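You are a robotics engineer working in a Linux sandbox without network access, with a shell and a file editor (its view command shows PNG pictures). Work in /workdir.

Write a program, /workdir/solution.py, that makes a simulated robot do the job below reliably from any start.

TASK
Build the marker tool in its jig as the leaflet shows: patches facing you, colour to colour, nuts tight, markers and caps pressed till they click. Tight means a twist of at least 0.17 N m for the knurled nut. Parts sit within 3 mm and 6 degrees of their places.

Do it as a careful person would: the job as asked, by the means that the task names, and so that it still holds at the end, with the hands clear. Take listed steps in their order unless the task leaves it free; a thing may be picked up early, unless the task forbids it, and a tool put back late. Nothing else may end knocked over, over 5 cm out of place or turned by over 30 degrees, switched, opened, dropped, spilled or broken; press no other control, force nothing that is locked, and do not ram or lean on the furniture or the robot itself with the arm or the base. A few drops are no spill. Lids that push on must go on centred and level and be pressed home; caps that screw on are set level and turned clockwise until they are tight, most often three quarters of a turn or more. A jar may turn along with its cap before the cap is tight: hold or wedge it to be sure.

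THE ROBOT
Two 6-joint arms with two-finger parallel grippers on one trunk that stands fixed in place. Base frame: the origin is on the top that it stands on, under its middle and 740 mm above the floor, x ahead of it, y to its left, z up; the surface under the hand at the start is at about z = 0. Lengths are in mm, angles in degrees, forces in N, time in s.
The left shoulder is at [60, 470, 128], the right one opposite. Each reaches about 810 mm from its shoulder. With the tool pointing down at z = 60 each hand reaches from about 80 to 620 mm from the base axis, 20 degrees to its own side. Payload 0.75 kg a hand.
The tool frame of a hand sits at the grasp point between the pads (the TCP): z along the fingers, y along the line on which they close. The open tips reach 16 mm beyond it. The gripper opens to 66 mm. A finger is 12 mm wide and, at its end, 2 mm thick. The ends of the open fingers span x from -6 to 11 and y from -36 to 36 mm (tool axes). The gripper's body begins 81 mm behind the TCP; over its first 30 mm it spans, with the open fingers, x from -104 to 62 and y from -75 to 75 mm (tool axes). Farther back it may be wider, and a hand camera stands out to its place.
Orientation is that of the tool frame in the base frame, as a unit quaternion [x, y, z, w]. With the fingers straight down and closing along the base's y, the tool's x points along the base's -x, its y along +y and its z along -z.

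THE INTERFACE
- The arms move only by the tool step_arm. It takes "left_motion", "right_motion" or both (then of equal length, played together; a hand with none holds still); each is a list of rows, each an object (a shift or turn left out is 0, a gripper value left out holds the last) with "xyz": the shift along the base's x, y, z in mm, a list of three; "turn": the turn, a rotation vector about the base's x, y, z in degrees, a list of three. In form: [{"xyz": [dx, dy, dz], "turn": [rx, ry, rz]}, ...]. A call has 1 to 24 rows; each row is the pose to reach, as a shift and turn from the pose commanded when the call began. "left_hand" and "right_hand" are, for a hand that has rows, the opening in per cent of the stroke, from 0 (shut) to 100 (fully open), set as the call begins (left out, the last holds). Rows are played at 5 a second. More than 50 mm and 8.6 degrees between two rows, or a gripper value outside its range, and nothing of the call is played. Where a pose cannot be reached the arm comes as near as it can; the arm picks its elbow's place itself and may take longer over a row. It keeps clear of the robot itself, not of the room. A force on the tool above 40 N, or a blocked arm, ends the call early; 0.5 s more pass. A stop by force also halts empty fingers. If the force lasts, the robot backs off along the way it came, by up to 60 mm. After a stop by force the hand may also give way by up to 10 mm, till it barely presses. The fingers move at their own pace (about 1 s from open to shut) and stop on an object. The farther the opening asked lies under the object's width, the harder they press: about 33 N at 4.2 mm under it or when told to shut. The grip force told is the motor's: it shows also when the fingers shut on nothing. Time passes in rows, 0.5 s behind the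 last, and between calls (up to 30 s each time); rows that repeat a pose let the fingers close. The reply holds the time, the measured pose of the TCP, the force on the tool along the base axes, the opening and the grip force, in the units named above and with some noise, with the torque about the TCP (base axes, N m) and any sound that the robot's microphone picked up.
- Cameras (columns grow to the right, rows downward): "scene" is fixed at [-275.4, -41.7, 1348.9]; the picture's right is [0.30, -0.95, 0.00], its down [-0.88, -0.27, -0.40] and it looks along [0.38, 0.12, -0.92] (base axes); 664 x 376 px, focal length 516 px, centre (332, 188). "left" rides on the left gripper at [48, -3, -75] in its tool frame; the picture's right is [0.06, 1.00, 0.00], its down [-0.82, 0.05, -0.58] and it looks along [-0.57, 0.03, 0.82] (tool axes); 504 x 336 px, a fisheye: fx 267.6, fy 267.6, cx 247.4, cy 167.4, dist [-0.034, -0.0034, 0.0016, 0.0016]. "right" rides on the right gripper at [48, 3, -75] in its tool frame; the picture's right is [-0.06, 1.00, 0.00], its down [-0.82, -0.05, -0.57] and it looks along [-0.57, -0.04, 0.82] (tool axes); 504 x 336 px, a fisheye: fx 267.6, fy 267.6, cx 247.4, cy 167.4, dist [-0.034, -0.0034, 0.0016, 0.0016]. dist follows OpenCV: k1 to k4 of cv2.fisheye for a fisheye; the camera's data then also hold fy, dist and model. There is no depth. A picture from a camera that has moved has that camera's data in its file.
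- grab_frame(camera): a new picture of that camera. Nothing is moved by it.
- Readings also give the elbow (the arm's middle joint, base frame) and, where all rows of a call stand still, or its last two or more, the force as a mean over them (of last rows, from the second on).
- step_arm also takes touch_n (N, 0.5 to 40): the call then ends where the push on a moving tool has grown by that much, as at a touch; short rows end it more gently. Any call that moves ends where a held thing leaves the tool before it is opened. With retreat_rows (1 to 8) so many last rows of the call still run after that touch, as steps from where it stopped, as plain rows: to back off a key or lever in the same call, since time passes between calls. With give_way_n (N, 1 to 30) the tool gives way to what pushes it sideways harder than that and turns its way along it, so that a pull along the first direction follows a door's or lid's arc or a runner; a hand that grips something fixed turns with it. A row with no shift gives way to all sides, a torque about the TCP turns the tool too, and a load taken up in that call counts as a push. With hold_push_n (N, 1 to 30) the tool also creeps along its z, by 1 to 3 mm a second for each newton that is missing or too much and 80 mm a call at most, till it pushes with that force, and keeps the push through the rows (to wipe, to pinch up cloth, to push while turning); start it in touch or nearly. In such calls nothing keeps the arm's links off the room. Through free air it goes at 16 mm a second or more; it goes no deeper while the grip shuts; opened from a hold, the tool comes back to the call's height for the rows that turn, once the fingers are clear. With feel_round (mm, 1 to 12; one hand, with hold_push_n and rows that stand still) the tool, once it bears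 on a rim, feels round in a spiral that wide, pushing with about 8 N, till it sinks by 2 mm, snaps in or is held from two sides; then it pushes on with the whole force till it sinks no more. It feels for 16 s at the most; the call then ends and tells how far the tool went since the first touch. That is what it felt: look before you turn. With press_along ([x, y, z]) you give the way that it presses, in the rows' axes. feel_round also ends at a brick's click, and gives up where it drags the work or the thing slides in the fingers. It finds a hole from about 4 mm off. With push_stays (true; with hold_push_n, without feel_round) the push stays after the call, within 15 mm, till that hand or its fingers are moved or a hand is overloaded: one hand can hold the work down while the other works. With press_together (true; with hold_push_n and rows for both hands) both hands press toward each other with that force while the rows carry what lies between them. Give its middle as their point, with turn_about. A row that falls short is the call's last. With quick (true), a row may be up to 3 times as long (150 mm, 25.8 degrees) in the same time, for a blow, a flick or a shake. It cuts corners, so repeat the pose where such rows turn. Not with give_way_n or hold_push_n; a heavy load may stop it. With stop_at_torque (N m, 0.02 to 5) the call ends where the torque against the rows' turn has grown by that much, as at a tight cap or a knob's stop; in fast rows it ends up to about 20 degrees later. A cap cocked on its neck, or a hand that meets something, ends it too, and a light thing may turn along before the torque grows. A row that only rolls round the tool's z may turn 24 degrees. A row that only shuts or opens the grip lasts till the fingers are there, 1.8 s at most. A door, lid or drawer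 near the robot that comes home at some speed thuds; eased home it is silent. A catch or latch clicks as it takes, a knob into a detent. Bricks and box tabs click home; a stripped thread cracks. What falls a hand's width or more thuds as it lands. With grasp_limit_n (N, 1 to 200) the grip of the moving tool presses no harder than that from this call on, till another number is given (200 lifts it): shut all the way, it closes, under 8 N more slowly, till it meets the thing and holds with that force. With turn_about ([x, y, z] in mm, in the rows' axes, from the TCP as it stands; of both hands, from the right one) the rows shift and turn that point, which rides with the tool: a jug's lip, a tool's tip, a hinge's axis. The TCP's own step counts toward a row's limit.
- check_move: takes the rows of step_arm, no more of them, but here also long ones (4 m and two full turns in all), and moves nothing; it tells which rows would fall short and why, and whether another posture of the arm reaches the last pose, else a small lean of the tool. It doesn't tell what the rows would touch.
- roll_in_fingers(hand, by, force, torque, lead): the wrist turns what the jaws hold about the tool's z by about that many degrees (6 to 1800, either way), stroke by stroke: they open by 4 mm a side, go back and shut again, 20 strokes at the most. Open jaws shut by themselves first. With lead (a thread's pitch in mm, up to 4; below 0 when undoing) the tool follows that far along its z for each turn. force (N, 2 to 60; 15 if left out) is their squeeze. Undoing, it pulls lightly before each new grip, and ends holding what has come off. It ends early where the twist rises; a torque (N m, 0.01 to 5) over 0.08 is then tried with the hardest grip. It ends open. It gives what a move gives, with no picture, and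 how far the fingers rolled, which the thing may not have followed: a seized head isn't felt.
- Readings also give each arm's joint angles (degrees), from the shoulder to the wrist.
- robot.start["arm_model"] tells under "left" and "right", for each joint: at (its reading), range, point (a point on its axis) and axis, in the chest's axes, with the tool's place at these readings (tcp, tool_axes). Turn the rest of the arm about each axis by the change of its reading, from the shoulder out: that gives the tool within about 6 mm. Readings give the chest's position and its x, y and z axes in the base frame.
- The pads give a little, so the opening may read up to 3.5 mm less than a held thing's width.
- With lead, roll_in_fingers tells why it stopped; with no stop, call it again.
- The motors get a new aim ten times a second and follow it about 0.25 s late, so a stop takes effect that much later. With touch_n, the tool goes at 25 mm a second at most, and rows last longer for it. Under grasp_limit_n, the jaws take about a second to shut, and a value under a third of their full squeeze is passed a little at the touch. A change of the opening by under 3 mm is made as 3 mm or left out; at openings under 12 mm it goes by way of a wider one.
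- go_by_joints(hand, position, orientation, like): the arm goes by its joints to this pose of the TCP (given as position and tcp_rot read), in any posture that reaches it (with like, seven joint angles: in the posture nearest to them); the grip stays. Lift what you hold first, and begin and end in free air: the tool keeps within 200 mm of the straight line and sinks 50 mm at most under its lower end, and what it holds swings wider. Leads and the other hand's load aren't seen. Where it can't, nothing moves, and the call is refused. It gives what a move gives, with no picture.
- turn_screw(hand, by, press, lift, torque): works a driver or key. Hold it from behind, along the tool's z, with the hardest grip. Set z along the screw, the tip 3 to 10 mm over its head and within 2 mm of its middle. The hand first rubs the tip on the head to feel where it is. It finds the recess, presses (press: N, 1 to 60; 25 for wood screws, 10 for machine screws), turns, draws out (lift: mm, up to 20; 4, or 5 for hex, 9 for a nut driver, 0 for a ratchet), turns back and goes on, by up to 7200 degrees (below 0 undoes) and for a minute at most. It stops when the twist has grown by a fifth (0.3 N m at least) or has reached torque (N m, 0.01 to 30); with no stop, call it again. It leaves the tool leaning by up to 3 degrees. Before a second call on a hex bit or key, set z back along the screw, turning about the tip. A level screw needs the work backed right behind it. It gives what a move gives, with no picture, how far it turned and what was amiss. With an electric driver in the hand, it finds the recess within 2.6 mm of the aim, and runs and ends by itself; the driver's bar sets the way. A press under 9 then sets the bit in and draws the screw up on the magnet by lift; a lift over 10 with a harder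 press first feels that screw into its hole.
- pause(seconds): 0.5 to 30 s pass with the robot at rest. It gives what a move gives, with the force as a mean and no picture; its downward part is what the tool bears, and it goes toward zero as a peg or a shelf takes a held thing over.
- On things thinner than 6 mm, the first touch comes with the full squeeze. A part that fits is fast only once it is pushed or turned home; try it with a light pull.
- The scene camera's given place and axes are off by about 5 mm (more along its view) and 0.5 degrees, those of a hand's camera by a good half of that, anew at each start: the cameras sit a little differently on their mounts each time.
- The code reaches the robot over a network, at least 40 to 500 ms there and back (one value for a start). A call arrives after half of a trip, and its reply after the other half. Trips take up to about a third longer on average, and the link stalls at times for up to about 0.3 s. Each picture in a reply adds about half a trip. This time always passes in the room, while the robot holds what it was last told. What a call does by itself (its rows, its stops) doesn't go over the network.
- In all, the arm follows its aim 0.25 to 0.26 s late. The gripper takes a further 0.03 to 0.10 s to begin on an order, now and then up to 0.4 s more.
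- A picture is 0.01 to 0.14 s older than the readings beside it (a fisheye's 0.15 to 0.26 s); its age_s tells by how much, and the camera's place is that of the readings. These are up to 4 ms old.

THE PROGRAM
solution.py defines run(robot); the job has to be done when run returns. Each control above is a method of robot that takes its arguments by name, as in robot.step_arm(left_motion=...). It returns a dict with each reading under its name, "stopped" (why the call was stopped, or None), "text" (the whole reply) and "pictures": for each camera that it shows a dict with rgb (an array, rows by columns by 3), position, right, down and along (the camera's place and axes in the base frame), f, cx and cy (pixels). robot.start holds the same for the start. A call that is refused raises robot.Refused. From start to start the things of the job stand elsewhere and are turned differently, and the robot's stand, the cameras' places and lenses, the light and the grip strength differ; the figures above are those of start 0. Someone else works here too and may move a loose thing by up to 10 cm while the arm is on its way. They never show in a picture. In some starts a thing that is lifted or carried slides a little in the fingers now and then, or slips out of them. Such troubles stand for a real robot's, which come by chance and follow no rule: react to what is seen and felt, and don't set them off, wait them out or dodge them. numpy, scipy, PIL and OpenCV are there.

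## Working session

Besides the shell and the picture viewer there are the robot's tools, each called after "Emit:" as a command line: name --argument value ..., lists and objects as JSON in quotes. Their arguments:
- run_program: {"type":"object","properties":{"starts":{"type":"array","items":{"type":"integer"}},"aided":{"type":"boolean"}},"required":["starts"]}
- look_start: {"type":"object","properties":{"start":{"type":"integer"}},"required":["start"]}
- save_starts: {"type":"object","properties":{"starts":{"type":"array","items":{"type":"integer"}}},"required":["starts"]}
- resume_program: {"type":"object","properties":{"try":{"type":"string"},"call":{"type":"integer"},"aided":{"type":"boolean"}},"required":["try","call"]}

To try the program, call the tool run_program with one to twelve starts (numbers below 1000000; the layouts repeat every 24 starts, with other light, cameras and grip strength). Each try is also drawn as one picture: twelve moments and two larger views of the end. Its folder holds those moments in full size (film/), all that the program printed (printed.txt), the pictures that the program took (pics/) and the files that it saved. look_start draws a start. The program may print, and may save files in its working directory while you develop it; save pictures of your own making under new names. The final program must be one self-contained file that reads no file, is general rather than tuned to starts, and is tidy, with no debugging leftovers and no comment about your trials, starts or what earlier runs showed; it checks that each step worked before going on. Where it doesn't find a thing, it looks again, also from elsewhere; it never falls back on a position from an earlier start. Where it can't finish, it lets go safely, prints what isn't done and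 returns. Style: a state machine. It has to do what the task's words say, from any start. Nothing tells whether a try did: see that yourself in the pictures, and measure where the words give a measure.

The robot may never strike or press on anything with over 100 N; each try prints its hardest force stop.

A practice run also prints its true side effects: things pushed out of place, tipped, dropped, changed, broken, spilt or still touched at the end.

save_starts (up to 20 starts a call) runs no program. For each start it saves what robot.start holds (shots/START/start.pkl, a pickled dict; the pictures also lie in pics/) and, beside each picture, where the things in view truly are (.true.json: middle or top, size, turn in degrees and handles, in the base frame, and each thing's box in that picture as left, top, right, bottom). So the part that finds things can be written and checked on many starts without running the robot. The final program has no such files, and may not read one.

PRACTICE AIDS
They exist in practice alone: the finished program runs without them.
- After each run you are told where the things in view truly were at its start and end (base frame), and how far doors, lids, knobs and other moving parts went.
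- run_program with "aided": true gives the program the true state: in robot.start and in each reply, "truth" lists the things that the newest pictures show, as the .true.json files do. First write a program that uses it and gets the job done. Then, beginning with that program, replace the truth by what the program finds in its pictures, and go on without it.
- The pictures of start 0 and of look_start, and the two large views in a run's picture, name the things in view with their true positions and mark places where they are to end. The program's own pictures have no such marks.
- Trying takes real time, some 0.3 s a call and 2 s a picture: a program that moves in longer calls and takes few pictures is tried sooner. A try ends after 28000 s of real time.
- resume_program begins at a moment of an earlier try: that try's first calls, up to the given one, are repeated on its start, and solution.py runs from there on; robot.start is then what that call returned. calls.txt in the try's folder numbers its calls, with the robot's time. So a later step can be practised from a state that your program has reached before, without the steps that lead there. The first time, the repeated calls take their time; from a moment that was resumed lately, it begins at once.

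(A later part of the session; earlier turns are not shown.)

```bash
cd /workdir; cp v/final_069.py solution.py; cat src/i_grasp.py; cat dev/off.py; for s in 305; do cat runs/071_start$s/dev.txt | head -60; done
```

```text
# ----------------------------------------------------------- planning grasps

PAD_MIDDLE, FINGER_END = 2.7, 16.0
HOVER = 42.0
LEFT_SHOULDER = Linkage("left").shoulder
# For each kind: its width in the fingers, the height of the grasp and that of the fingertips
# when the tool is upright, and how far it is lifted to come free.
GRIPS = {"housing": (34, 68, 59, 30), "plate": (34, 5.5, 1.8, 35), "spring": (20.4, 22, 17.5, 40),
         "plunger": (18, 43, 37, 40), "nut": (23.2, 11, 6, 40), "marker": (11.4, 58, 50, 48), "cap": (15.2, 31, 24, 45)}
LEANS = {"housing": (0, 15, -15, 30, -30), "plate": (0, 8, -8), "nut": (0,),
         "marker": (0, 15, 25, 35, 45, 55, 65, 75), "cap": (0, 12, 22, 32, 45, 55, 65)}
USUAL_LEANS = (0, 12, -12, 22, -22, 32, -32, 45, -45, 55, -55, 65, -65)


class Grasp:
    """A thing's pose in the hand, its width there, the point between the pads, and a cost."""

    def __init__(self, R, point, pad, width, cost):
        self.hold, self.point, self.width, self.cost = inverse(pose(point - R @ pad, R)), point, width, cost


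def grasps_of(thing, tilt, cramped):
    """The ways to hold a thing. One that is only ferried, to rest at a tilt, may be held awkwardly."""
    width, height, tips, _ = GRIPS[thing.kind]
    lying, upended, awkward = is_lying(thing.T), is_upended(thing.T), tilt is not None and thing.kind in ROUND
    length = 2 * thing.shape.middle[2]

    def pad(slant, edge):
        deep, slant = height - tips, math.radians(abs(slant))
        if lying or upended:
            over_bench = thing.shape.rounds[0, 4] if lying else length / 2
            deep = min(deep, (over_bench - 1.4 - 5.5 * math.sin(slant)) / max(math.cos(slant), 0.1))
        return np.array([PAD_MIDDLE + edge, 0, FINGER_END - deep])

    places = [(length / 2 if upended else height, 0, 0)]
    if awkward and thing.kind != "nut":
        places += [(z, 0, 5 + abs(z / length - 0.5) * 15) for z in length * np.array([0.08, 0.3, 0.92])] if lying else [
            (height, edge, 8) for edge in (-3.5, 3.5)]
    most = 180 if upended else 140
    leans = range(-most, most + 1, 5 if cramped else 10) if awkward else LEANS.get(thing.kind, USUAL_LEANS)
    best_lean = (angle_between(thing.axis, EZ) + tilt) / 2 if awkward else 0
    for (z, edge, extra), lean, look in itertools.product(places, leans, (0,) if thing.kind in ROUND else (0, 180)):
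        if not lying or abs(lean) > 33:
            cost = extra + ((abs(lean) - best_lean) / 22) ** 2 + 3 * (not -20 < lean < 60 and tilt is None)
            yield Grasp(tool_turn(look, lean), z * EZ, pad(90 * (1 + upended) - abs(lean), edge), width, cost)
    if tilt is not None and thing.kind == "plate":
        for x, deep, look in itertools.product((0, 20, -20, 40, -40), (3.7, 2, 0.5), (0, 180)):
            between = np.array([PAD_MIDDLE, 0, FINGER_END - deep])
            yield Grasp(tool_turn(look), np.array([x, 0, height]), between, width, 9 - 2 * deep + abs(x) / 10)
    if tilt and lying and thing.kind in ("spring", "plunger", "cap"):
        for edge, slant, side in itertools.product((0, -3.5, 3.5), (0, 12, -12, 22, -22, 32, -32, 42, -42), (1, -1)):
            R = about(2, slant) @ np.c_[-side * EY, -side * EZ, EX]
            cost = 2 + 6 * (edge != 0) + (slant / 22) ** 2
            yield Grasp(R, thing.shape.middle, pad(slant, edge), np.ptp(thing.shape.rims[:, 2]), cost)


def is_fallen_housing(thing):
    return thing.kind == "housing" and is_lying(thing.T)


def flange_grasps(housing):
    """The ways to hold a fallen housing: from above, by an end of its flange and short of the stud."""
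    up = np.sign(housing.T[2, 1])
    for x, side, slant in itertools.product((63, -63), (1, -1), (0, 15, -15)):
        R = about(2, slant) @ np.c_[side * up * EX, side * EZ, -up * EY]
        between = np.array([PAD_MIDDLE, 0, FINGER_END - 6 + abs(slant) / 12])
        yield Grasp(R, np.array([x, 11.5 * up, 72.35]), between, 15.3, abs(slant) / 5)


def spins_of(thing, T):
    """The poses that are as good as T, by the thing's symmetry."""
    if thing.kind not in ROUND:
        return [T @ flat_pose(0, 0, 0, a) for a in ((0, 180) if thing.kind == "plate" else (0,))]
    if is_lying(T):
        level = unit(np.cross(EZ, T[:3, 2]))
        return [pose(T[:3, 3], np.c_[np.cross(y, T[:3, 2]), y, T[:3, 2]]) for y in (level, -level)]
    return [T @ flat_pose(0, 0, 0, a) for a in range(0, 360, 15)]


def sources_of(thing):
    """The equal poses at which a thing may be taken."""
    sources = spins_of(thing, thing.T)
    if thing.kind == "spring" and is_lying(thing.T):
        sources += spins_of(thing, end_for_end(thing))
    return sources


def reachable(arm, T, slack=0.0):
    """The joint readings for a pose in the usual posture, or None. Plans leave some degrees of slack for later."""
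    return next((q for q in arm.solutions(T, 6 - slack / 2) if q[4] > 14 - slack and q[2] > 30 - slack), None)


def strain(q):
    return (abs(q[5]) / 150) ** 4 + (q[3] / 45) ** 2 + (max(55 - q[2], 0) / 15) ** 2 + (max(40 - q[4], 0) / 20) ** 2


def crowding(room, arm, q, width, thing):
    """A cost for how close the hand comes to other things; infinite where it would touch."""
    balls = body_balls(arm, q, width)
    fingers, floor = balls[:, 3] == 0, support(room.standing(), balls[:, :2])
    if (balls[:, 2] - floor).min() < -1:
        return math.inf
    balls[:, 2] = np.maximum(balls[:, 2], floor + 3)
    gaps = room.gaps(balls, [thing])
    finger_gap = gaps[fingers].min()
    body_gap = min(gaps[~fingers].min(), (balls[~fingers, 2] - balls[~fingers, 3]).min(), guard_gap(arm, q, width))
    if finger_gap < (-0.9 if room.cramped else 0.8) or body_gap < (0.3 if room.cramped else 3):
        return math.inf
    return 6 / (finger_gap + 1) + 25 / (body_gap + 2)


def backed(T, distance):
    return T @ pose((0, 0, -distance))


def openings_for(thing, T, grasp):
    """Openings of the fingers, each with a cost. A housing that is to rock upright needs the widest, and a margin."""
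    if is_fallen_housing(thing) and not is_lying(T):
        return [(82, 0), (72, 6)]
    return [(min(grasp.width + spare, 66), 14 / spare) for spare in (20, 12, 7)]


def best_approach(room, arm, thing, poses, grasp, rise, bound=math.inf):
    """Of a thing's equal poses, the one best worked at with a grasp: (cost, pose, opening), or None."""
    best, options = None, []
    for T in poses:
        tool = T @ inverse(grasp.hold)
        qs = [reachable(arm, at) for at in (tool, backed(tool, HOVER), shifted(tool, rise * EZ))]
        if all(q is not None and np.abs(q - qs[0]).max() < 60 for q in qs):
            failures = sum(norm(twist_between(tool, other)) < 15 for other in room.shunned)
            options.append((max(strain(q) for q in qs) + 6 * failures, T, qs))
    for cost, T, qs in sorted(options, key=lambda option: option[0]):
        eye, point = arm.camera(qs[1])[:3, 3], place(T, [grasp.point])
        screens = [t for t in room.standing(thing) if t.kind in ROUND and t.distance(point)[0] > 8]
        if cost < bound and not any(t.hides(eye, point, 4)[0] for t in screens):
            for width, extra in openings_for(thing, T, grasp):
                total = cost + extra
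                for q, share in zip(qs, (1, 0.2, 0.2)):
                    if total < bound:
                        total += share * crowding(room, arm, q, width, thing)
                if total < bound:
                    best, bound = (total, T, width), total
    return best


class Plan:
    """How an arm takes a thing (at one of its equal poses) and where it puts it."""

    def __init__(self, cost, arm, grasp, source, opening, target, release):
        self.cost, self.arm, self.grasp = cost, arm, grasp
        self.source, self.opening, self.target, self.release = source, opening, target, release


def takes_of(room, arm, thing, tilt=None):
    """The good ways to take a thing, the best first: (cost, grasp, pose, opening)."""
    takes, bound, fallen = [], math.inf, is_fallen_housing(thing)
    grasps = flange_grasps(thing) if fallen else grasps_of(thing, tilt, room.cramped)
    for grasp in sorted(grasps, key=lambda grasp: grasp.cost):
        take = grasp.cost < bound and best_approach(room, arm, thing, sources_of(thing), grasp, GRIPS[thing.kind][3])
        if take:
            takes.append((grasp.cost + take[0], grasp, *take[1:]))
            bound = bound if tilt is None or fallen else min(bound, takes[-1][0] + 5)
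    return sorted(takes, key=lambda take: take[0])


def plan_move(room, arm, thing, takes, target, rise):
    """The best plan to bring a thing to a target from a height above it, or None."""
    best, bound = None, math.inf
    for cost, grasp, source, opening in takes:
        put = cost + 1 < bound and best_approach(room, arm, thing, spins_of(thing, target), grasp, rise, bound - cost)
        if put:
            bound = cost + put[0]
            best = Plan(bound, arm, grasp, source, opening, *put[1:])
    return best


def plan_fit(room, arm, thing, goal, rise):
    return plan_move(room, arm, thing, takes_of(room, arm, thing), goal, rise)


def free_spots(room, thing, arm):
    """Free places on the bench where an arm may set a thing down for the left one, the best first."""
    points = Chart([], (120, 440, -80, 460), 20).points(10).reshape(-1, 3)
    gaps = np.min([t.distance(points) for t in room.standing(thing)], axis=0)
    gaps -= 55 if thing.kind == "housing" else thing.shape.radius  # its flange can overhang low things
    reach = lambda shoulder: np.linalg.norm((points - shoulder)[:, :2], axis=1)
    cost = 900 / np.clip(gaps, 1e-3, 70) + sum(np.maximum(np.abs(reach(shoulder) - 360) - 110, 0) ** 2 / 400
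                                               for shoulder in (arm.shoulder, LEFT_SHOULDER))
    spots = []
    for i in np.argsort(cost):
        if cost[i] < 110 and all(norm(points[i, :2] - spot[:2]) > 35 for spot in spots):
            spots.append(points[i] * (1, 1, 0))
    return spots[:8]


def is_to_be_stood_up(thing):
    """Nuts, springs and the housing are fitted with the hand upright."""
    return thing.kind in ("nut", "spring", "housing") and thing.axis[2] < 0.7


def resting_tilts(thing):
    """How a ferried thing may be set down. An upended nut is stood up a quarter of a turn at a time."""
    if thing.kind == "housing":
        return (0,)
    if is_to_be_stood_up(thing):
        return (0, 90) if is_lying(thing.T) else (90, 180)
    return (90,) if thing.axis[2] < 0.7 or thing.kind in ("cap", "marker") else (0,)


def resting_poses(thing, spot, tilt):
    """A fallen housing is let go on the rim of its foot, so that the hand clears the bench; it then rocks upright."""
    if is_fallen_housing(thing):
        up = np.sign(thing.T[2, 1])
        tipped = twisted(pose(), 15 * up * np.eye(6)[3], -30 * up * EY)
        return [flat_pose(*spot, yaw) @ tipped for yaw in range(0, 360, 30)]
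    if tilt == 180:
        return [pose(spot + 2 * thing.shape.middle, about(0, 180))]
    if tilt:
        return [lying_pose(thing.shape, spot, yaw) for yaw in range(0, 360, 45)]
    return [flat_pose(*spot, yaw) for yaw in ((0,) if thing.kind in ROUND else range(0, 360, 45))]


def plan_turn(room, arm, thing, spot, tilt):
    """A plan to set a thing down on a spot at a tilt, or None."""
    takes = takes_of(room, arm, thing, tilt)
    plans = (plan_move(room, arm, thing, takes, T, 50) for T in resting_poses(thing, spot, tilt))
    return next(filter(None, plans), None)


def plan_aside(room, arm, left, thing, goal, rise, tilt):
    """A plan to set a thing down on the bench, from where the left arm can bring it on; or None."""
    takes, was, plans = takes_of(room, arm, thing, tilt), thing.T, []
    for spot in free_spots(room, thing, arm) if takes else ():
        options = []
        for thing.T in resting_poses(thing, spot, tilt):
            if room.gaps(hull_balls(thing.shape, thing.T), [thing]).min() < 7:
                continue
            if is_to_be_stood_up(thing):
                onward = plan_turn(room, left, thing, spot, tilt - 90)
            else:
                onward = plan_fit(room, left, thing, goal, rise)
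            if onward is not None:
                options.append((onward.cost, thing.T))
        thing.T = was
        for cost, T in sorted(options, key=lambda option: option[0]):
            plan = plan_move(room, arm, thing, takes, T, 50)
            if plan is not None:
                plans.append((cost + plan.cost / 2 + len(plans) / 2, plan))
                break
        if len(plans) > 2 or plans and plans[-1][0] < 17:
            break
    return min(plans, key=lambda option: option[0])[1] if plans else None


def viewpoint(room, arm, point, look, far, skip, slant):
    """Joint readings from which the camera sees a point well, about along a heading; or None."""
    options = []
    for swing, lean, more in itertools.product((0, 25, -25, 55, -55), (5, -12, 22, 40), (0, 45, 100)):
        options.append((abs(swing) / 30 + abs(lean - slant) / 25 + more / 35, look + swing, lean, far + more))
    for _, toward, lean, distance in sorted(options):
        R = tool_turn(toward, lean)
        eye = point - distance * R @ arm.mount[:3, :3] @ unit([0, -0.26, 1])
        at = eye - R @ arm.true_mount()[:3, 3]
        q = reachable(arm, pose(at, R))
        if q is not None and norm(at - arm.shoulder) > 140 and room.clearance(arm, q, 66) > 10:
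            if not any(t.hides(eye, point[None], 4)[0] for t in room.standing(*skip)):
                return q
    return None
import sys,pickle,glob,time,types
import numpy as np
np.set_printoptions(suppress=True,precision=2,linewidth=170)
SRC=''.join(open(f).read() for f in sorted(glob.glob('/workdir/src/*.py')))
import os; open('/workdir/dev/prog.%d'%os.getpid(),'w').write(SRC); os.replace('/workdir/dev/prog.%d'%os.getpid(),'/workdir/dev/prog.py'); sys.path.insert(0,'/workdir/dev'); sys.dont_write_bytecode=True
import prog; from prog import *
def load(name):
    D=pickle.load(open(f'/workdir/runs/{name}/log.pkl','rb'))
    cell=types.SimpleNamespace(robot=types.SimpleNamespace(start=D['start']))
    arms=[Arm(cell,h) for h in('left','right')]; views=[]
    for n,(c,k,r) in enumerate(D['log']):
        if 'left_position' in r:
            for a in arms: a.take(r)
        if c=='grab_frame' and k['camera']!='scene':
            v=View(arms[k['camera']=='right'],r['pictures'][k['camera']]); v.call=n+1; v.truth=r.get('truth'); views.append(v)
    return arms,views,D
def sheet(ims,cols,f='/workdir/v/a.png'):
    w=max(i.shape[1] for i in ims);h=max(i.shape[0] for i in ims); M=np.zeros((h*((len(ims)+cols-1)//cols),w*cols,3),np.uint8)
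    for k,i in enumerate(ims): M[(k//cols)*h:(k//cols)*h+i.shape[0],(k%cols)*w:(k%cols)*w+i.shape[1]]=i if i.ndim==3 else i[...,None]
    cv2.imwrite(f,M[...,::-1])
def ortho(views,o,ex,ey,w,h,s=5,mincos=0.5,grid=10,gain=1.6):
    o,ex,ey=map(lambda a:np.array(a,float),(o,ex,ey)); n=np.cross(ex,ey)
    u,v=np.meshgrid((np.arange(int(w*s))+.5)/s-w/2,h/2-(np.arange(int(h*s))+.5)/s); P=o+u[...,None]*ex+v[...,None]*ey
    L=[sample(V.rgb,V.project(P),cv2.INTER_CUBIC) for V in views if unit(V.eye-o)@n>mincos]
    A=(255*np.clip(np.median(L,0)*gain/255,0,1)**0.75).astype(np.uint8)
    for x in np.arange(-(w//2//grid)*grid,w/2,grid):
        for y in np.arange(-(h//2//grid)*grid,h/2,grid): cv2.circle(A,(int((x+w/2)*s),int((h/2-y)*s)),1+int(x==0 and y==0),(255,255,0) if x and y else (255,0,0),-1)
    return A
def load19():
    arms,views,D=load('009_start19'); fixes,Ts=pickle.load(open('/workdir/dev/c19.pkl','rb'))
    for a,f in zip(arms,fixes): a.fix[:]=f
    for v in views: v.locate()
    for v,T in zip(views,Ts): v.set_pose(T)
    return arms,views,D
def crop(v,p,r=45,s=4,gain=1.7):
    u=v.project(p) if len(p)==3 else np.array(p); M=np.array([[-s,0,(r+u[0])*s],[0,-s,(r+u[1])*s]])
    A=cv2.warpAffine(v.rgb,M,(2*r*s,2*r*s),flags=cv2.INTER_CUBIC)
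    return (255*np.clip(A*gain/255,0,1)**0.75).astype(np.uint8),M
import os
def cal(name,n=None):
    arms,views,D=load(name); f=f'/workdir/runs/{name}/cal.pkl'; views=views[:n]
    if not os.path.exists(f):
        use=[a for a in arms if any(v.arm is a for v in views)]
        pts=calibrate(use,views); pickle.dump(([a.fix for a in arms],[v.T for v in views],pts),open(f,'wb'))
    fixes,Ts,pts=pickle.load(open(f,'rb'))
    for a,x in zip(arms,fixes): a.fix[:]=x
    for v,T in zip(views,Ts): v.locate(); v.set_pose(T)
    return arms,views,pts
RUNS=['010_start%d'%s for s in(29,32,41,47,33,36)]
def big(r): return [Thing(k,SHAPES[k],T) for k,T in pickle.load(open(f'/workdir/runs/{r}/big.pkl','rb'))]
def to_mine(r):
    from truth import truth
    TR=truth(int(r.split('start')[1])); B={t.kind:t for t in big(r)}
    a=np.array([[t for t in TR if t['name'].endswith(n)][0]['centre'][:2] for n in('housing','plate','orange marker')]); b=np.array([B[k].T[:2,3] for k in('housing','plate','marker rack')])
    A,Bc=a-a.mean(0),b-b.mean(0); th=np.arctan2((A[:,0]*Bc[:,1]-A[:,1]*Bc[:,0]).sum(),(A*Bc).sum()); R=about(2,np.degrees(th))
    T=pose(np.r_[b.mean(0),0]-R@np.r_[a.mean(0),0],R)
    for t in TR: t['p']=place(T,t['centre'])
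    return TR
import pickle as _pk
class _U(_pk.Unpickler):
    def persistent_load(s,k):
        return None if k=='robot' else {} if k=='cache' else SHAPES[k[6:]] if k.startswith('shape:') else getattr(prog,k[6:])
def state(run,n): return _U(open('/workdir/runs/%s/state%d.pkl'%(run,n),'rb')).load()
def log(run): return pickle.load(open(f'/workdir/runs/{run}/log.pkl','rb'))
def trace(run,a=0,b=None,side='left'):
    D=log(run); L=Linkage(side); k0=side=='right'; G=D['log']
    for i,(n,k,r) in list(enumerate(G))[a:b]:
        if side+'_position' not in r or n=='grab_frame': print(D['first']+i+1,n); continue
        T=pose(r[side+'_position'],Rotation.from_quat(r[side+'_tcp_rot']).as_matrix()); q=L.refine(np.delete(np.array(r[side+'_joint angles'],float),2),T)
        aim=G[min(i+1,len(G)-1)][2]['_arms'][k0]['aim_q']; L.fix=r['_arms'][k0]['fix']
        print(D['first']+i+1,n[:4],len(k.get(side+'_motion',[])),L.tool(q)[:3,3],'d',twist_between(T,L.nominal(aim)).round(1),'dq',aim-q,'F',np.array(r.get(side+'_mean force',r[side+'_force'])),r[side+'_width'],r['stopped'] or '')
def pics(run,calls=None):
    D=log(run); return [list(r['pictures'].values())[0]['rgb'] for i,(n,k,r) in enumerate(D['log']) if n=='grab_frame' and (calls is None or D['first']+i+1 in calls)]
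def bright(i,g=1.7): return (255*np.clip(i*g/255,0,1)**0.75).astype(np.uint8)
def plot(curves,w=420,h=320,title=''):
    A=np.full((h,w,3),255,np.uint8); al=np.vstack([np.c_[x,y] for x,y in curves]); lo,hi=al.min(0),al.max(0); hi=np.maximum(hi,lo+1e-6)
    f=lambda p:np.c_[20+(p[:,0]-lo[0])/(hi[0]-lo[0])*(w-40),h-20-(p[:,1]-lo[1])/(hi[1]-lo[1])*(h-50)].astype(np.int32)
    for k,(x,y) in enumerate(curves):
        P=f(np.c_[x,y]); col=[(200,0,0),(0,130,0),(0,0,220),(200,120,0),(150,0,150),(0,150,150)][k%6]; cv2.polylines(A,[P],False,col,1,cv2.LINE_AA)
        for p in P: cv2.circle(A,tuple(map(int,p)),2,col,-1)
    cv2.putText(A,'%s x %.2f..%.2f y %.2f..%.2f'%(title,lo[0],hi[0],lo[1],hi[1]),(5,15),0,0.45,(0,0,0),1,cv2.LINE_AA); return A
def views_of(run,c):
    """views of a run's pictures, by call number, with the calibration of cell c"""
    D=log(run); out={}
    for i,(n,k,r) in enumerate(D['log']):
        if 'left_position' in r:
            for a in c.arms: a.take(r)
        if n=='grab_frame': out[D['first']+i+1]=View(c.arms[k['camera']=='right'],r['pictures'][k['camera']])
    return out
def drawn(v,th,r=45,s=4,gain=1.7,T=None):
    T=th.T if T is None else T; A,M=crop(v,place(T,th.shape.middle),r,s,gain)
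    for u in edge_samples(v,th.shape,T,spacing=2.5)[1]: cv2.circle(A,tuple(int(x) for x in M@np.r_[u,1]),1,(255,0,0),-1)
    return A
614 432 [12 12 16 19 26 33 20 29 27 22 16 37 27 18 12 11 21 17 24 33] [0.08 0.06 0.08 0.02 0.02 0.02]
807 640 [26 21 26 27 42 40 27 41 44 30 24 54 34 22 22 18 33 29 34 46] [0.07 0.08 0.13 0.02 0.02 0.03]
[]
[45 t=74] housing
  inspect spring [233. 224.  25.] [0. 0. 1.] 2 0.69
spring left aside cost 3.9 lean 0 40.4 40.4
  pick spring [0. 0. 0. 0. 0. 0.] 0.68
  pick spring [-0.4  0.4  0.   0.   0.   0. ] 0.74
  grip 19.8 [-1.39  1.19  0.73 -0.37 -0.72  0.34]
  hold [ 0.6  -0.56  0.01  0.    0.    0.  ] 0.05 19.8 0
  hold [ 0.16  0.71 -0.    0.    0.    0.  ] 0.86 19.8 0
  sink -0.3 [-0.79  0.95 -0.49 -0.01  0.09 -0.14] [-0.2 -3.8  9.4]
[70 t=154] spring
housing left  cost 3.6 lean 0 54 54
  pick housing [ 0.71 -0.08  0.04  0.47 -0.04  0.  ] 1
  pick housing [-0.12 -0.15  0.   -0.04  0.16 -0.  ] 1
  grip 33.4 [-1.03  0.11 -0.63  0.24 -0.17 -0.04]
  hold [ 0.43  0.54 -0.01  0.26  0.   -0.02] 0.76 33.4 1
trouble: test drop
[82 t=173] housing
  found housing [474.97 160.29  23.65]
[90 t=186] housing
  inspect housing [474.8  160.37  23.79] [ 0.98  0.06 -0.17] 1 0.76
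trouble: there is no way to take the housing
[92 t=196] housing
  found housing [475.32 160.01  23.43]
[100 t=210] housing
  inspect housing [475.4  160.43  23.46] [ 0.98  0.06 -0.18] 1 0.79
trouble: there is no way to take the housing
[102 t=222] housing
  found housing [475.32 160.02  23.56]
[110 t=236] housing
  inspect housing [475.41 160.5   23.58] [ 0.98  0.06 -0.18] 1 0.79
trouble: there is no way to take the housing
[112 t=248] housing
  found housing [578.22 141.33  48.58]
[120 t=262] housing
trouble: there is no way to take the housing
[120 t=262] housing
not done: housing, spring, spring, spring, teal plunger, purple plunger, orange plunger, plate, nut, nut, teal marker, purple marker, orange marker, teal cap, purple cap, orange cap
real 311 s cpu 80 s
```

```bash
cd /workdir; cat src/m_job.py
```

```text
# ------------------------------------------------------------------- the job

# For each kind: its height in the housing when let go; how far above that it enters, is first looked at and is
# carried; and how often it is tried in one grip.
Fit = collections.namedtuple("Fit", "height entry look rise tries")
FITS = {
    "housing": Fit(0, 10, 26, 90, 6),
    "spring": Fit(64.5, 15.5, 31.5, 45, 1),
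    "plunger": Fit(46.5, 33.5, 49.5, 65, 4),
    "plate": Fit(80, 18, 34, 50, 6),
    "nut": Fit(90, 8, 24, 40, 4),
    "marker": Fit(56, 40, 56, 65, math.inf),
    "cap": Fit(142, 20, 46, 60, 4),
}
FASTENED = ("nut", "marker", "cap")
MOST_TROUBLES, MOST_FERRIES = 9, 5
# Where a part is tried after it has caught, along the line of sight and across it.
RETRIES = ((0, 0), (0, 0), (1, 0), (-1, 0), (0, -0.9), (0, 0.9),
           (1.9, 0), (-1.9, 0), (1, -1), (-1, 1), (-1, -1), (1, 1))
NEARER = {"spring": 0.3, "plunger": 0.3}  # how much nearer to the camera a bore is aimed at than it is seen


class Step:
    """A part, and where along the housing it belongs."""

    def __init__(self, part, x=0.0):
        self.part, self.x = part, x
        self.done = self.let_in = self.lost = False
        self.troubles = self.catches = self.ferries = self.put_off = 0
        self.blanks = []


class Job:
    """The state machine. Each state is a method that returns the next one."""

    def __init__(self, robot):
        self.cell = cell = Cell(robot)
        self.room = cell.room
        coloured = lambda kind: [Step(cell.add(kind, None, colour), x) for colour, x in zip(COLOURS, BORES)][::-1]
        self.steps = ([Step(cell.add("housing", None))] + [Step(cell.add("spring", None), x) for x in BORES]
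                      + coloured("plunger") + [Step(cell.add("plate", None))]
                      + [Step(cell.add("nut", None), x) for x in STUDS] + coloured("marker") + coloured("cap"))
        self.step, self.housing = self.steps[0], self.steps[0].part
        self.hand = self.trouble = None
        self.aside = False

    def run(self):
        state = self.survey
        for _ in range(60 * len(self.steps)):
            try:
                state = state()
            except (Trouble, self.cell.robot.Refused, ValueError, cv2.error) as trouble:  # poor views can break a fit
                print(f"trouble: {trouble}")
                if isinstance(trouble, (ValueError, cv2.error)): print(_tb.format_exc())  # DEV
                self.trouble, state = trouble, self.recover
            if state is None:
                break
        undone = [str(step.part) for step in self.steps if not step.done]
        print("not done: " + ", ".join(undone) if undone else "the marker tool is built")

    @property
    def part(self):
        return self.step.part

    @property
    def goal(self):
        frame = self.housing.T if self.steps[0].done else self.cell.jig.T @ pose(SEAT * EZ)
        return frame @ pose((self.step.x, 0, FITS[self.part.kind].height))

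    @property
    def anchor(self):
        """The thing that takes the part. Under the plate too little of the housing shows, so a nut goes by the jig."""
        if self.part.kind in ("housing", "nut"):
            return self.cell.jig
        kind = {"marker": "plunger", "cap": "marker"}.get(self.part.kind, "housing")
        return next(s.part for s in self.steps if s.part.kind == kind and s.part.colour in (None, self.part.colour))

    def survey(self):
        """Finds the jig, the racks and the parts."""
        parts = [step.part for step in self.steps]
        self.cell.survey()
        self.cell.detect(parts, self.cell.views)
        print([str(s.part) for s in self.steps if s.part.T is None])  # DEV
        self.cell.fill_rack([part for part in parts if part.kind == "marker"])
        return self.choose

    def choose(self):
        """Takes up the next step in the leaflet's order, after parts that are unseen or lie in the housing's way."""
        self.hand = None
        _keep(self.cell.robot, self, str(self.step and self.step.part))  # DEV
        pending = [step for step in self.steps if not step.done]
        if not pending:
            return self.finish
        pending.sort(key=lambda step: (list(FITS).index(step.part.kind), step.put_off))
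        unseen = [step for step in pending if step.part.T is None and step.troubles < 2]
        in_the_way = [step for step in pending[1:] if pending[0].part is self.housing and self.on_jig(step.part)]
        self.step = (unseen + in_the_way + pending)[0]
        self.aside = self.step is not pending[0]
        if _STOP(self): return None  # DEV
        return self.search if self.step.lost or self.part.T is None else self.inspect

    def is_at_goal(self, aside, above):
        """Whether the part stands within some way of its place's axis, and no more than some way above it."""
        off = self.part.T[:3, 3] - self.goal[:3, 3]
        return not self.aside and norm(off[:2]) < aside and -10 < off[2] < above and not is_lying(self.part.T)

    def on_jig(self, part):
        return part.T is not None and np.all(np.abs(place(inverse(self.cell.jig.T), part.middle)[:2]) < (105, 50))

    def search(self):
        """Looks for the part round where it was last seen, then all over the bench for all that is missing."""
        cell, part, step = self.cell, self.part, self.step
        if part.T is not None:
            x, y, _ = point = part.middle * (1, 1, 0)
            out = azimuth(point - cell.arm_for(point).shoulder)
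            views = cell.look_at(point, out + np.array([-80, -25, 25, 80]), 230, self.room.things)
            cell.detect([part], views, (x - 140, x + 140, y - 140, y + 140), step.blanks)
        if part.T is None:
            missing = [s.part for s in self.steps if not s.done and s.part.T is None]
            cell.detect(missing, cell.comb(), blanks=step.blanks)
        if part.T is None:
            step.troubles += 1
            raise Trouble(f"the {part} was not found")
        print("  found", part, part.middle)  # DEV
        step.lost = False
        return self.choose

    def inspect(self):
        """Looks closely at a spring, which shows faintly, and at the ends of a part that lies."""
        cell, part, others = self.cell, self.part, self.room.standing(self.part)
        point = np.r_[part.middle[:2], support(others, part.middle[:2])]
        if part.kind == "spring":
            out = azimuth(point - cell.arm_for(point).shoulder)
            views = cell.look_at(part.middle, (out - 50, out + 50), skip=[part], slant=22)
        elif is_lying(part.T):
            views = [view for z, look in ((0, 0), (2 * part.shape.middle[2], 180)) for view in
                     cell.look_at(place(part.T, z * EZ), [azimuth(part.axis) + look], skip=[part], slant=22)]
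        else:
            return self.plan
        if part.kind in ("spring", "nut"):
            found, sure = best_reading(views, (part.kind,), None, others, point)
            T = found.T
        else:
            T, sure = refit(part, views, others)
        print("  inspect", part, place(T, part.shape.middle), T[:3, 2], len(views), round(sure, 2))  # DEV
        if sure < 0.4:
            self.step.blanks += [part.middle] * (part.kind == "spring")
            raise Lost(f"the {part} is not where it was thought to be")
        part.T = T
        if part.kind in ("plunger", "cap") and open_end_lead(part, views, others) < 0:
            part.T = end_for_end(part)
        return self.plan

    def plan(self):
        """Plans to bring the part to its place or, failing that, to where the left arm can get at it."""
        cell, part, rise = self.cell, self.part, FITS[self.part.kind].rise
        self.room.cramped, part.T = False, raised(part, self.room.standing(part))
        plan = None if self.aside or is_to_be_stood_up(part) else plan_fit(self.room, cell.left, part, self.goal, rise)
        peers = [step for step in self.steps if step.part.kind == part.kind and not step.done]
        if plan is None and part.kind == "marker" and not self.aside and self.step.put_off < len(peers) - 1:
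            self.step.put_off += 1
            return self.choose
        self.aside = plan is None
        arms = sorted(cell.arms, key=lambda arm: norm(part.middle - arm.shoulder))
        for self.room.cramped, tilt, arm in itertools.product((False, True), resting_tilts(part), arms):
            plan = plan or plan_aside(self.room, arm, cell.left, part, self.goal, rise, tilt)
        if plan is None:
            self.step.put_off += 1
            raise Lost(f"there is no way to take the {part}")
        print(part, plan.arm.side, "aside" * self.aside, "cost %.1f lean %.0f" % (plan.cost, angle_between(plan.grasp.hold[:3, 2], -EZ)), plan.opening, plan.release)  # DEV
        self.hand = Hand(cell, part, plan)
        return self.pick

    def pick(self):
        """Grips the part. One that is in its place but not yet fast is worked on from there."""
        self.hand.pick()
        if self.part.kind in FASTENED and self.is_at_goal(3, 7):
            self.hand.resume()
            return self.screw if self.part.kind == "nut" else self.press
        self.hand.lift()
        return self.set_aside if self.aside else self.fit

    def set_aside(self):
        plan = self.hand.plan
        self.hand.set_down(plan.target, plan.release)
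        self.step.lost = self.part is self.housing and is_lying(plan.source)  # it rocks as it is let go
        self.step.ferries += 1
        if self.step.ferries > MOST_FERRIES:
            raise Trouble(f"the {self.part} keeps being set aside")
        return self.choose

    def put_back(self):
        """A part may turn in the fingers where it catches, so in time it is taken anew."""
        self.hand.setbacks = -2  # so that, should this fail, it is tried at its place again
        self.hand.put_back()
        return self.choose

    def fit(self):
        """Lines the part up with its place and brings it in."""
        hand, kind = self.hand, self.part.kind
        _, entry, look, rise, _ = FITS[kind]
        stations = [look * EZ, (entry + 4) * EZ]
        if kind == "plate":  # it hides the housing from straight above
            stations.insert(0, look * EZ - 45 * self.housing.T[:3, 1])
        offset = np.subtract(RETRIES[self.step.catches % len(RETRIES)], (NEARER.get(kind, 0), 0))
        hand.carry(hand.plan.target, rise)
        hand.align(stations, self.anchor, offset)
        if hand.setbacks and hand.turned > 5 and kind != "marker":
            hand.withdraw(rise)
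            return self.put_back
        if _STOP(self, "aligned"): return None  # DEV
        if kind == "housing":
            hand.enter(entry, 7)
            hand.sink(-3)
        elif kind == "nut":
            hand.start_thread(-np.sign(self.step.x) * self.housing.T[:3, 0])
            return self.screw
        else:
            hand.insert(entry, 4 * (kind in FASTENED))
        return self.press if kind in FASTENED else self.let_go

    def press(self):
        if not self.hand.press():
            self.hand.release()
            raise Trouble(f"the {self.part} did not click")
        return self.let_go

    def screw(self):
        self.hand.screw()
        return self.let_go

    def let_go(self):
        self.step.let_in = True
        self.hand.release()
        return self.check

    def check(self):
        """Makes sure by sight that the part is in its place."""
        cell, part, step = self.cell, self.part, self.step
        self.hand = None
        if part.kind == "spring":
            return self.check_spring
        goal, others = self.goal, self.room.standing(part)
        part.T = max(spins_of(part, goal), key=lambda T: np.trace(T[:3, :3].T @ part.T[:3, :3]))
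        views = [] if part is self.housing else [cell.picture(cell.left)]
        for looks in ((-50, 50), (-90, 0)) if part is self.housing else ((), (-50, 50)):
            views += cell.look_at(part.middle + 10 * EZ, looks, 170, self.room.things, 22)
            for view in views:
                view.set_pose(inverse(cell.drift([view])) @ view.T)
            T, share = seated_pose(part, views, others)
            print("  check", twist_between(part.T, T), round(share, 2))  # DEV
            if part is self.housing and share > 0.3 and patches_lead(T, views, others) < 0:
                part.T = T @ flat_pose(0, 0, 0, 180)
                raise Trouble("the housing has its patches to the back")
            off = T[:3, 3] - goal[:3, 3]
            seated = norm(off[:2]) < 2.8 and -5 < off[2] < 2.8 and angle_between(T[:3, 2], goal[:3, 2]) < 4
            if share > 0.3 and seated and (step.let_in or part.kind not in FASTENED):
                part.T = flat_pose(*T[:2, 3], SEAT, yaw_of(T)) if part is self.housing else part.T
                step.done = cell.loaded = True
                return self.choose
        step.let_in = False
        if share > 0.3:
            part.T = T
            raise Trouble(f"the {part} is not seated")
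        raise Lost(f"the {part} is not in its place")

    def check_spring(self):
        """Looks for the wire in the bore. In deep shade none shows; then it must have been let go inside."""
        cell, mouth = self.cell, self.housing.T @ pose((self.step.x, 0, HOUSING_TOP))
        seen = glints_in(mouth, cell.picture(cell.left))
        for look in (-60, 10, 80):
            views = [] if seen else cell.look_at(mouth[:3, 3], [look], 150, self.room.things, -12)
            seen = seen or any(glints_in(mouth, view) for view in views)
        print("  glints", seen)  # DEV
        if not seen and not self.step.let_in:
            raise Lost("the spring is not in its bore")
        self.part.T, self.step.done = None, True
        return self.choose

    def recover(self):
        """Gets the hand clear, and goes on from what it holds."""
        step, hand, caught = self.step, self.hand, isinstance(self.trouble, Caught)
        step.catches += caught
        step.troubles += not caught or step.catches > 1.5 * len(RETRIES)
        if step.troubles > MOST_TROUBLES:  # giving up can go wrong too; then less is tried each time
            endings = (self.give_up, self.give_up, self.finish, None)
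            return endings[min(step.troubles - MOST_TROUBLES - 1, 3)]
        if self.cell.jig is None:
            return self.survey
        taken = hand is not None and hand.taken is not None
        if hand is not None and not taken:
            self.room.shunned.append(hand.plan.source @ inverse(hand.plan.grasp.hold))
        if hand is not None and hand.withdraw(FITS[self.part.kind].rise):
            hand.setbacks += 1 if caught else 2
            if hand.setbacks >= FITS[self.part.kind].tries:
                return self.put_back
            return self.set_aside if self.aside else self.fit
        if taken and self.is_at_goal(30, 90):
            return self.check
        step.lost = taken or isinstance(self.trouble, Lost)
        if step.lost and self.part.T is not None:
            self.part.T = shifted(self.part.T, (10 - place(self.part.T, self.part.shape.rims)[:, 2].min()) * EZ)
        return self.choose

    def give_up(self):
        """Puts back a part that is still in the hand."""
        hand = self.hand
        if hand is not None and hand.withdraw(FITS[self.part.kind].rise):
            hand.put_back()
        return self.finish

    def finish(self):
        for arm in self.cell.arms:
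            self.cell.park(arm)
        return None


def run(robot):
    Job(robot).run()
```

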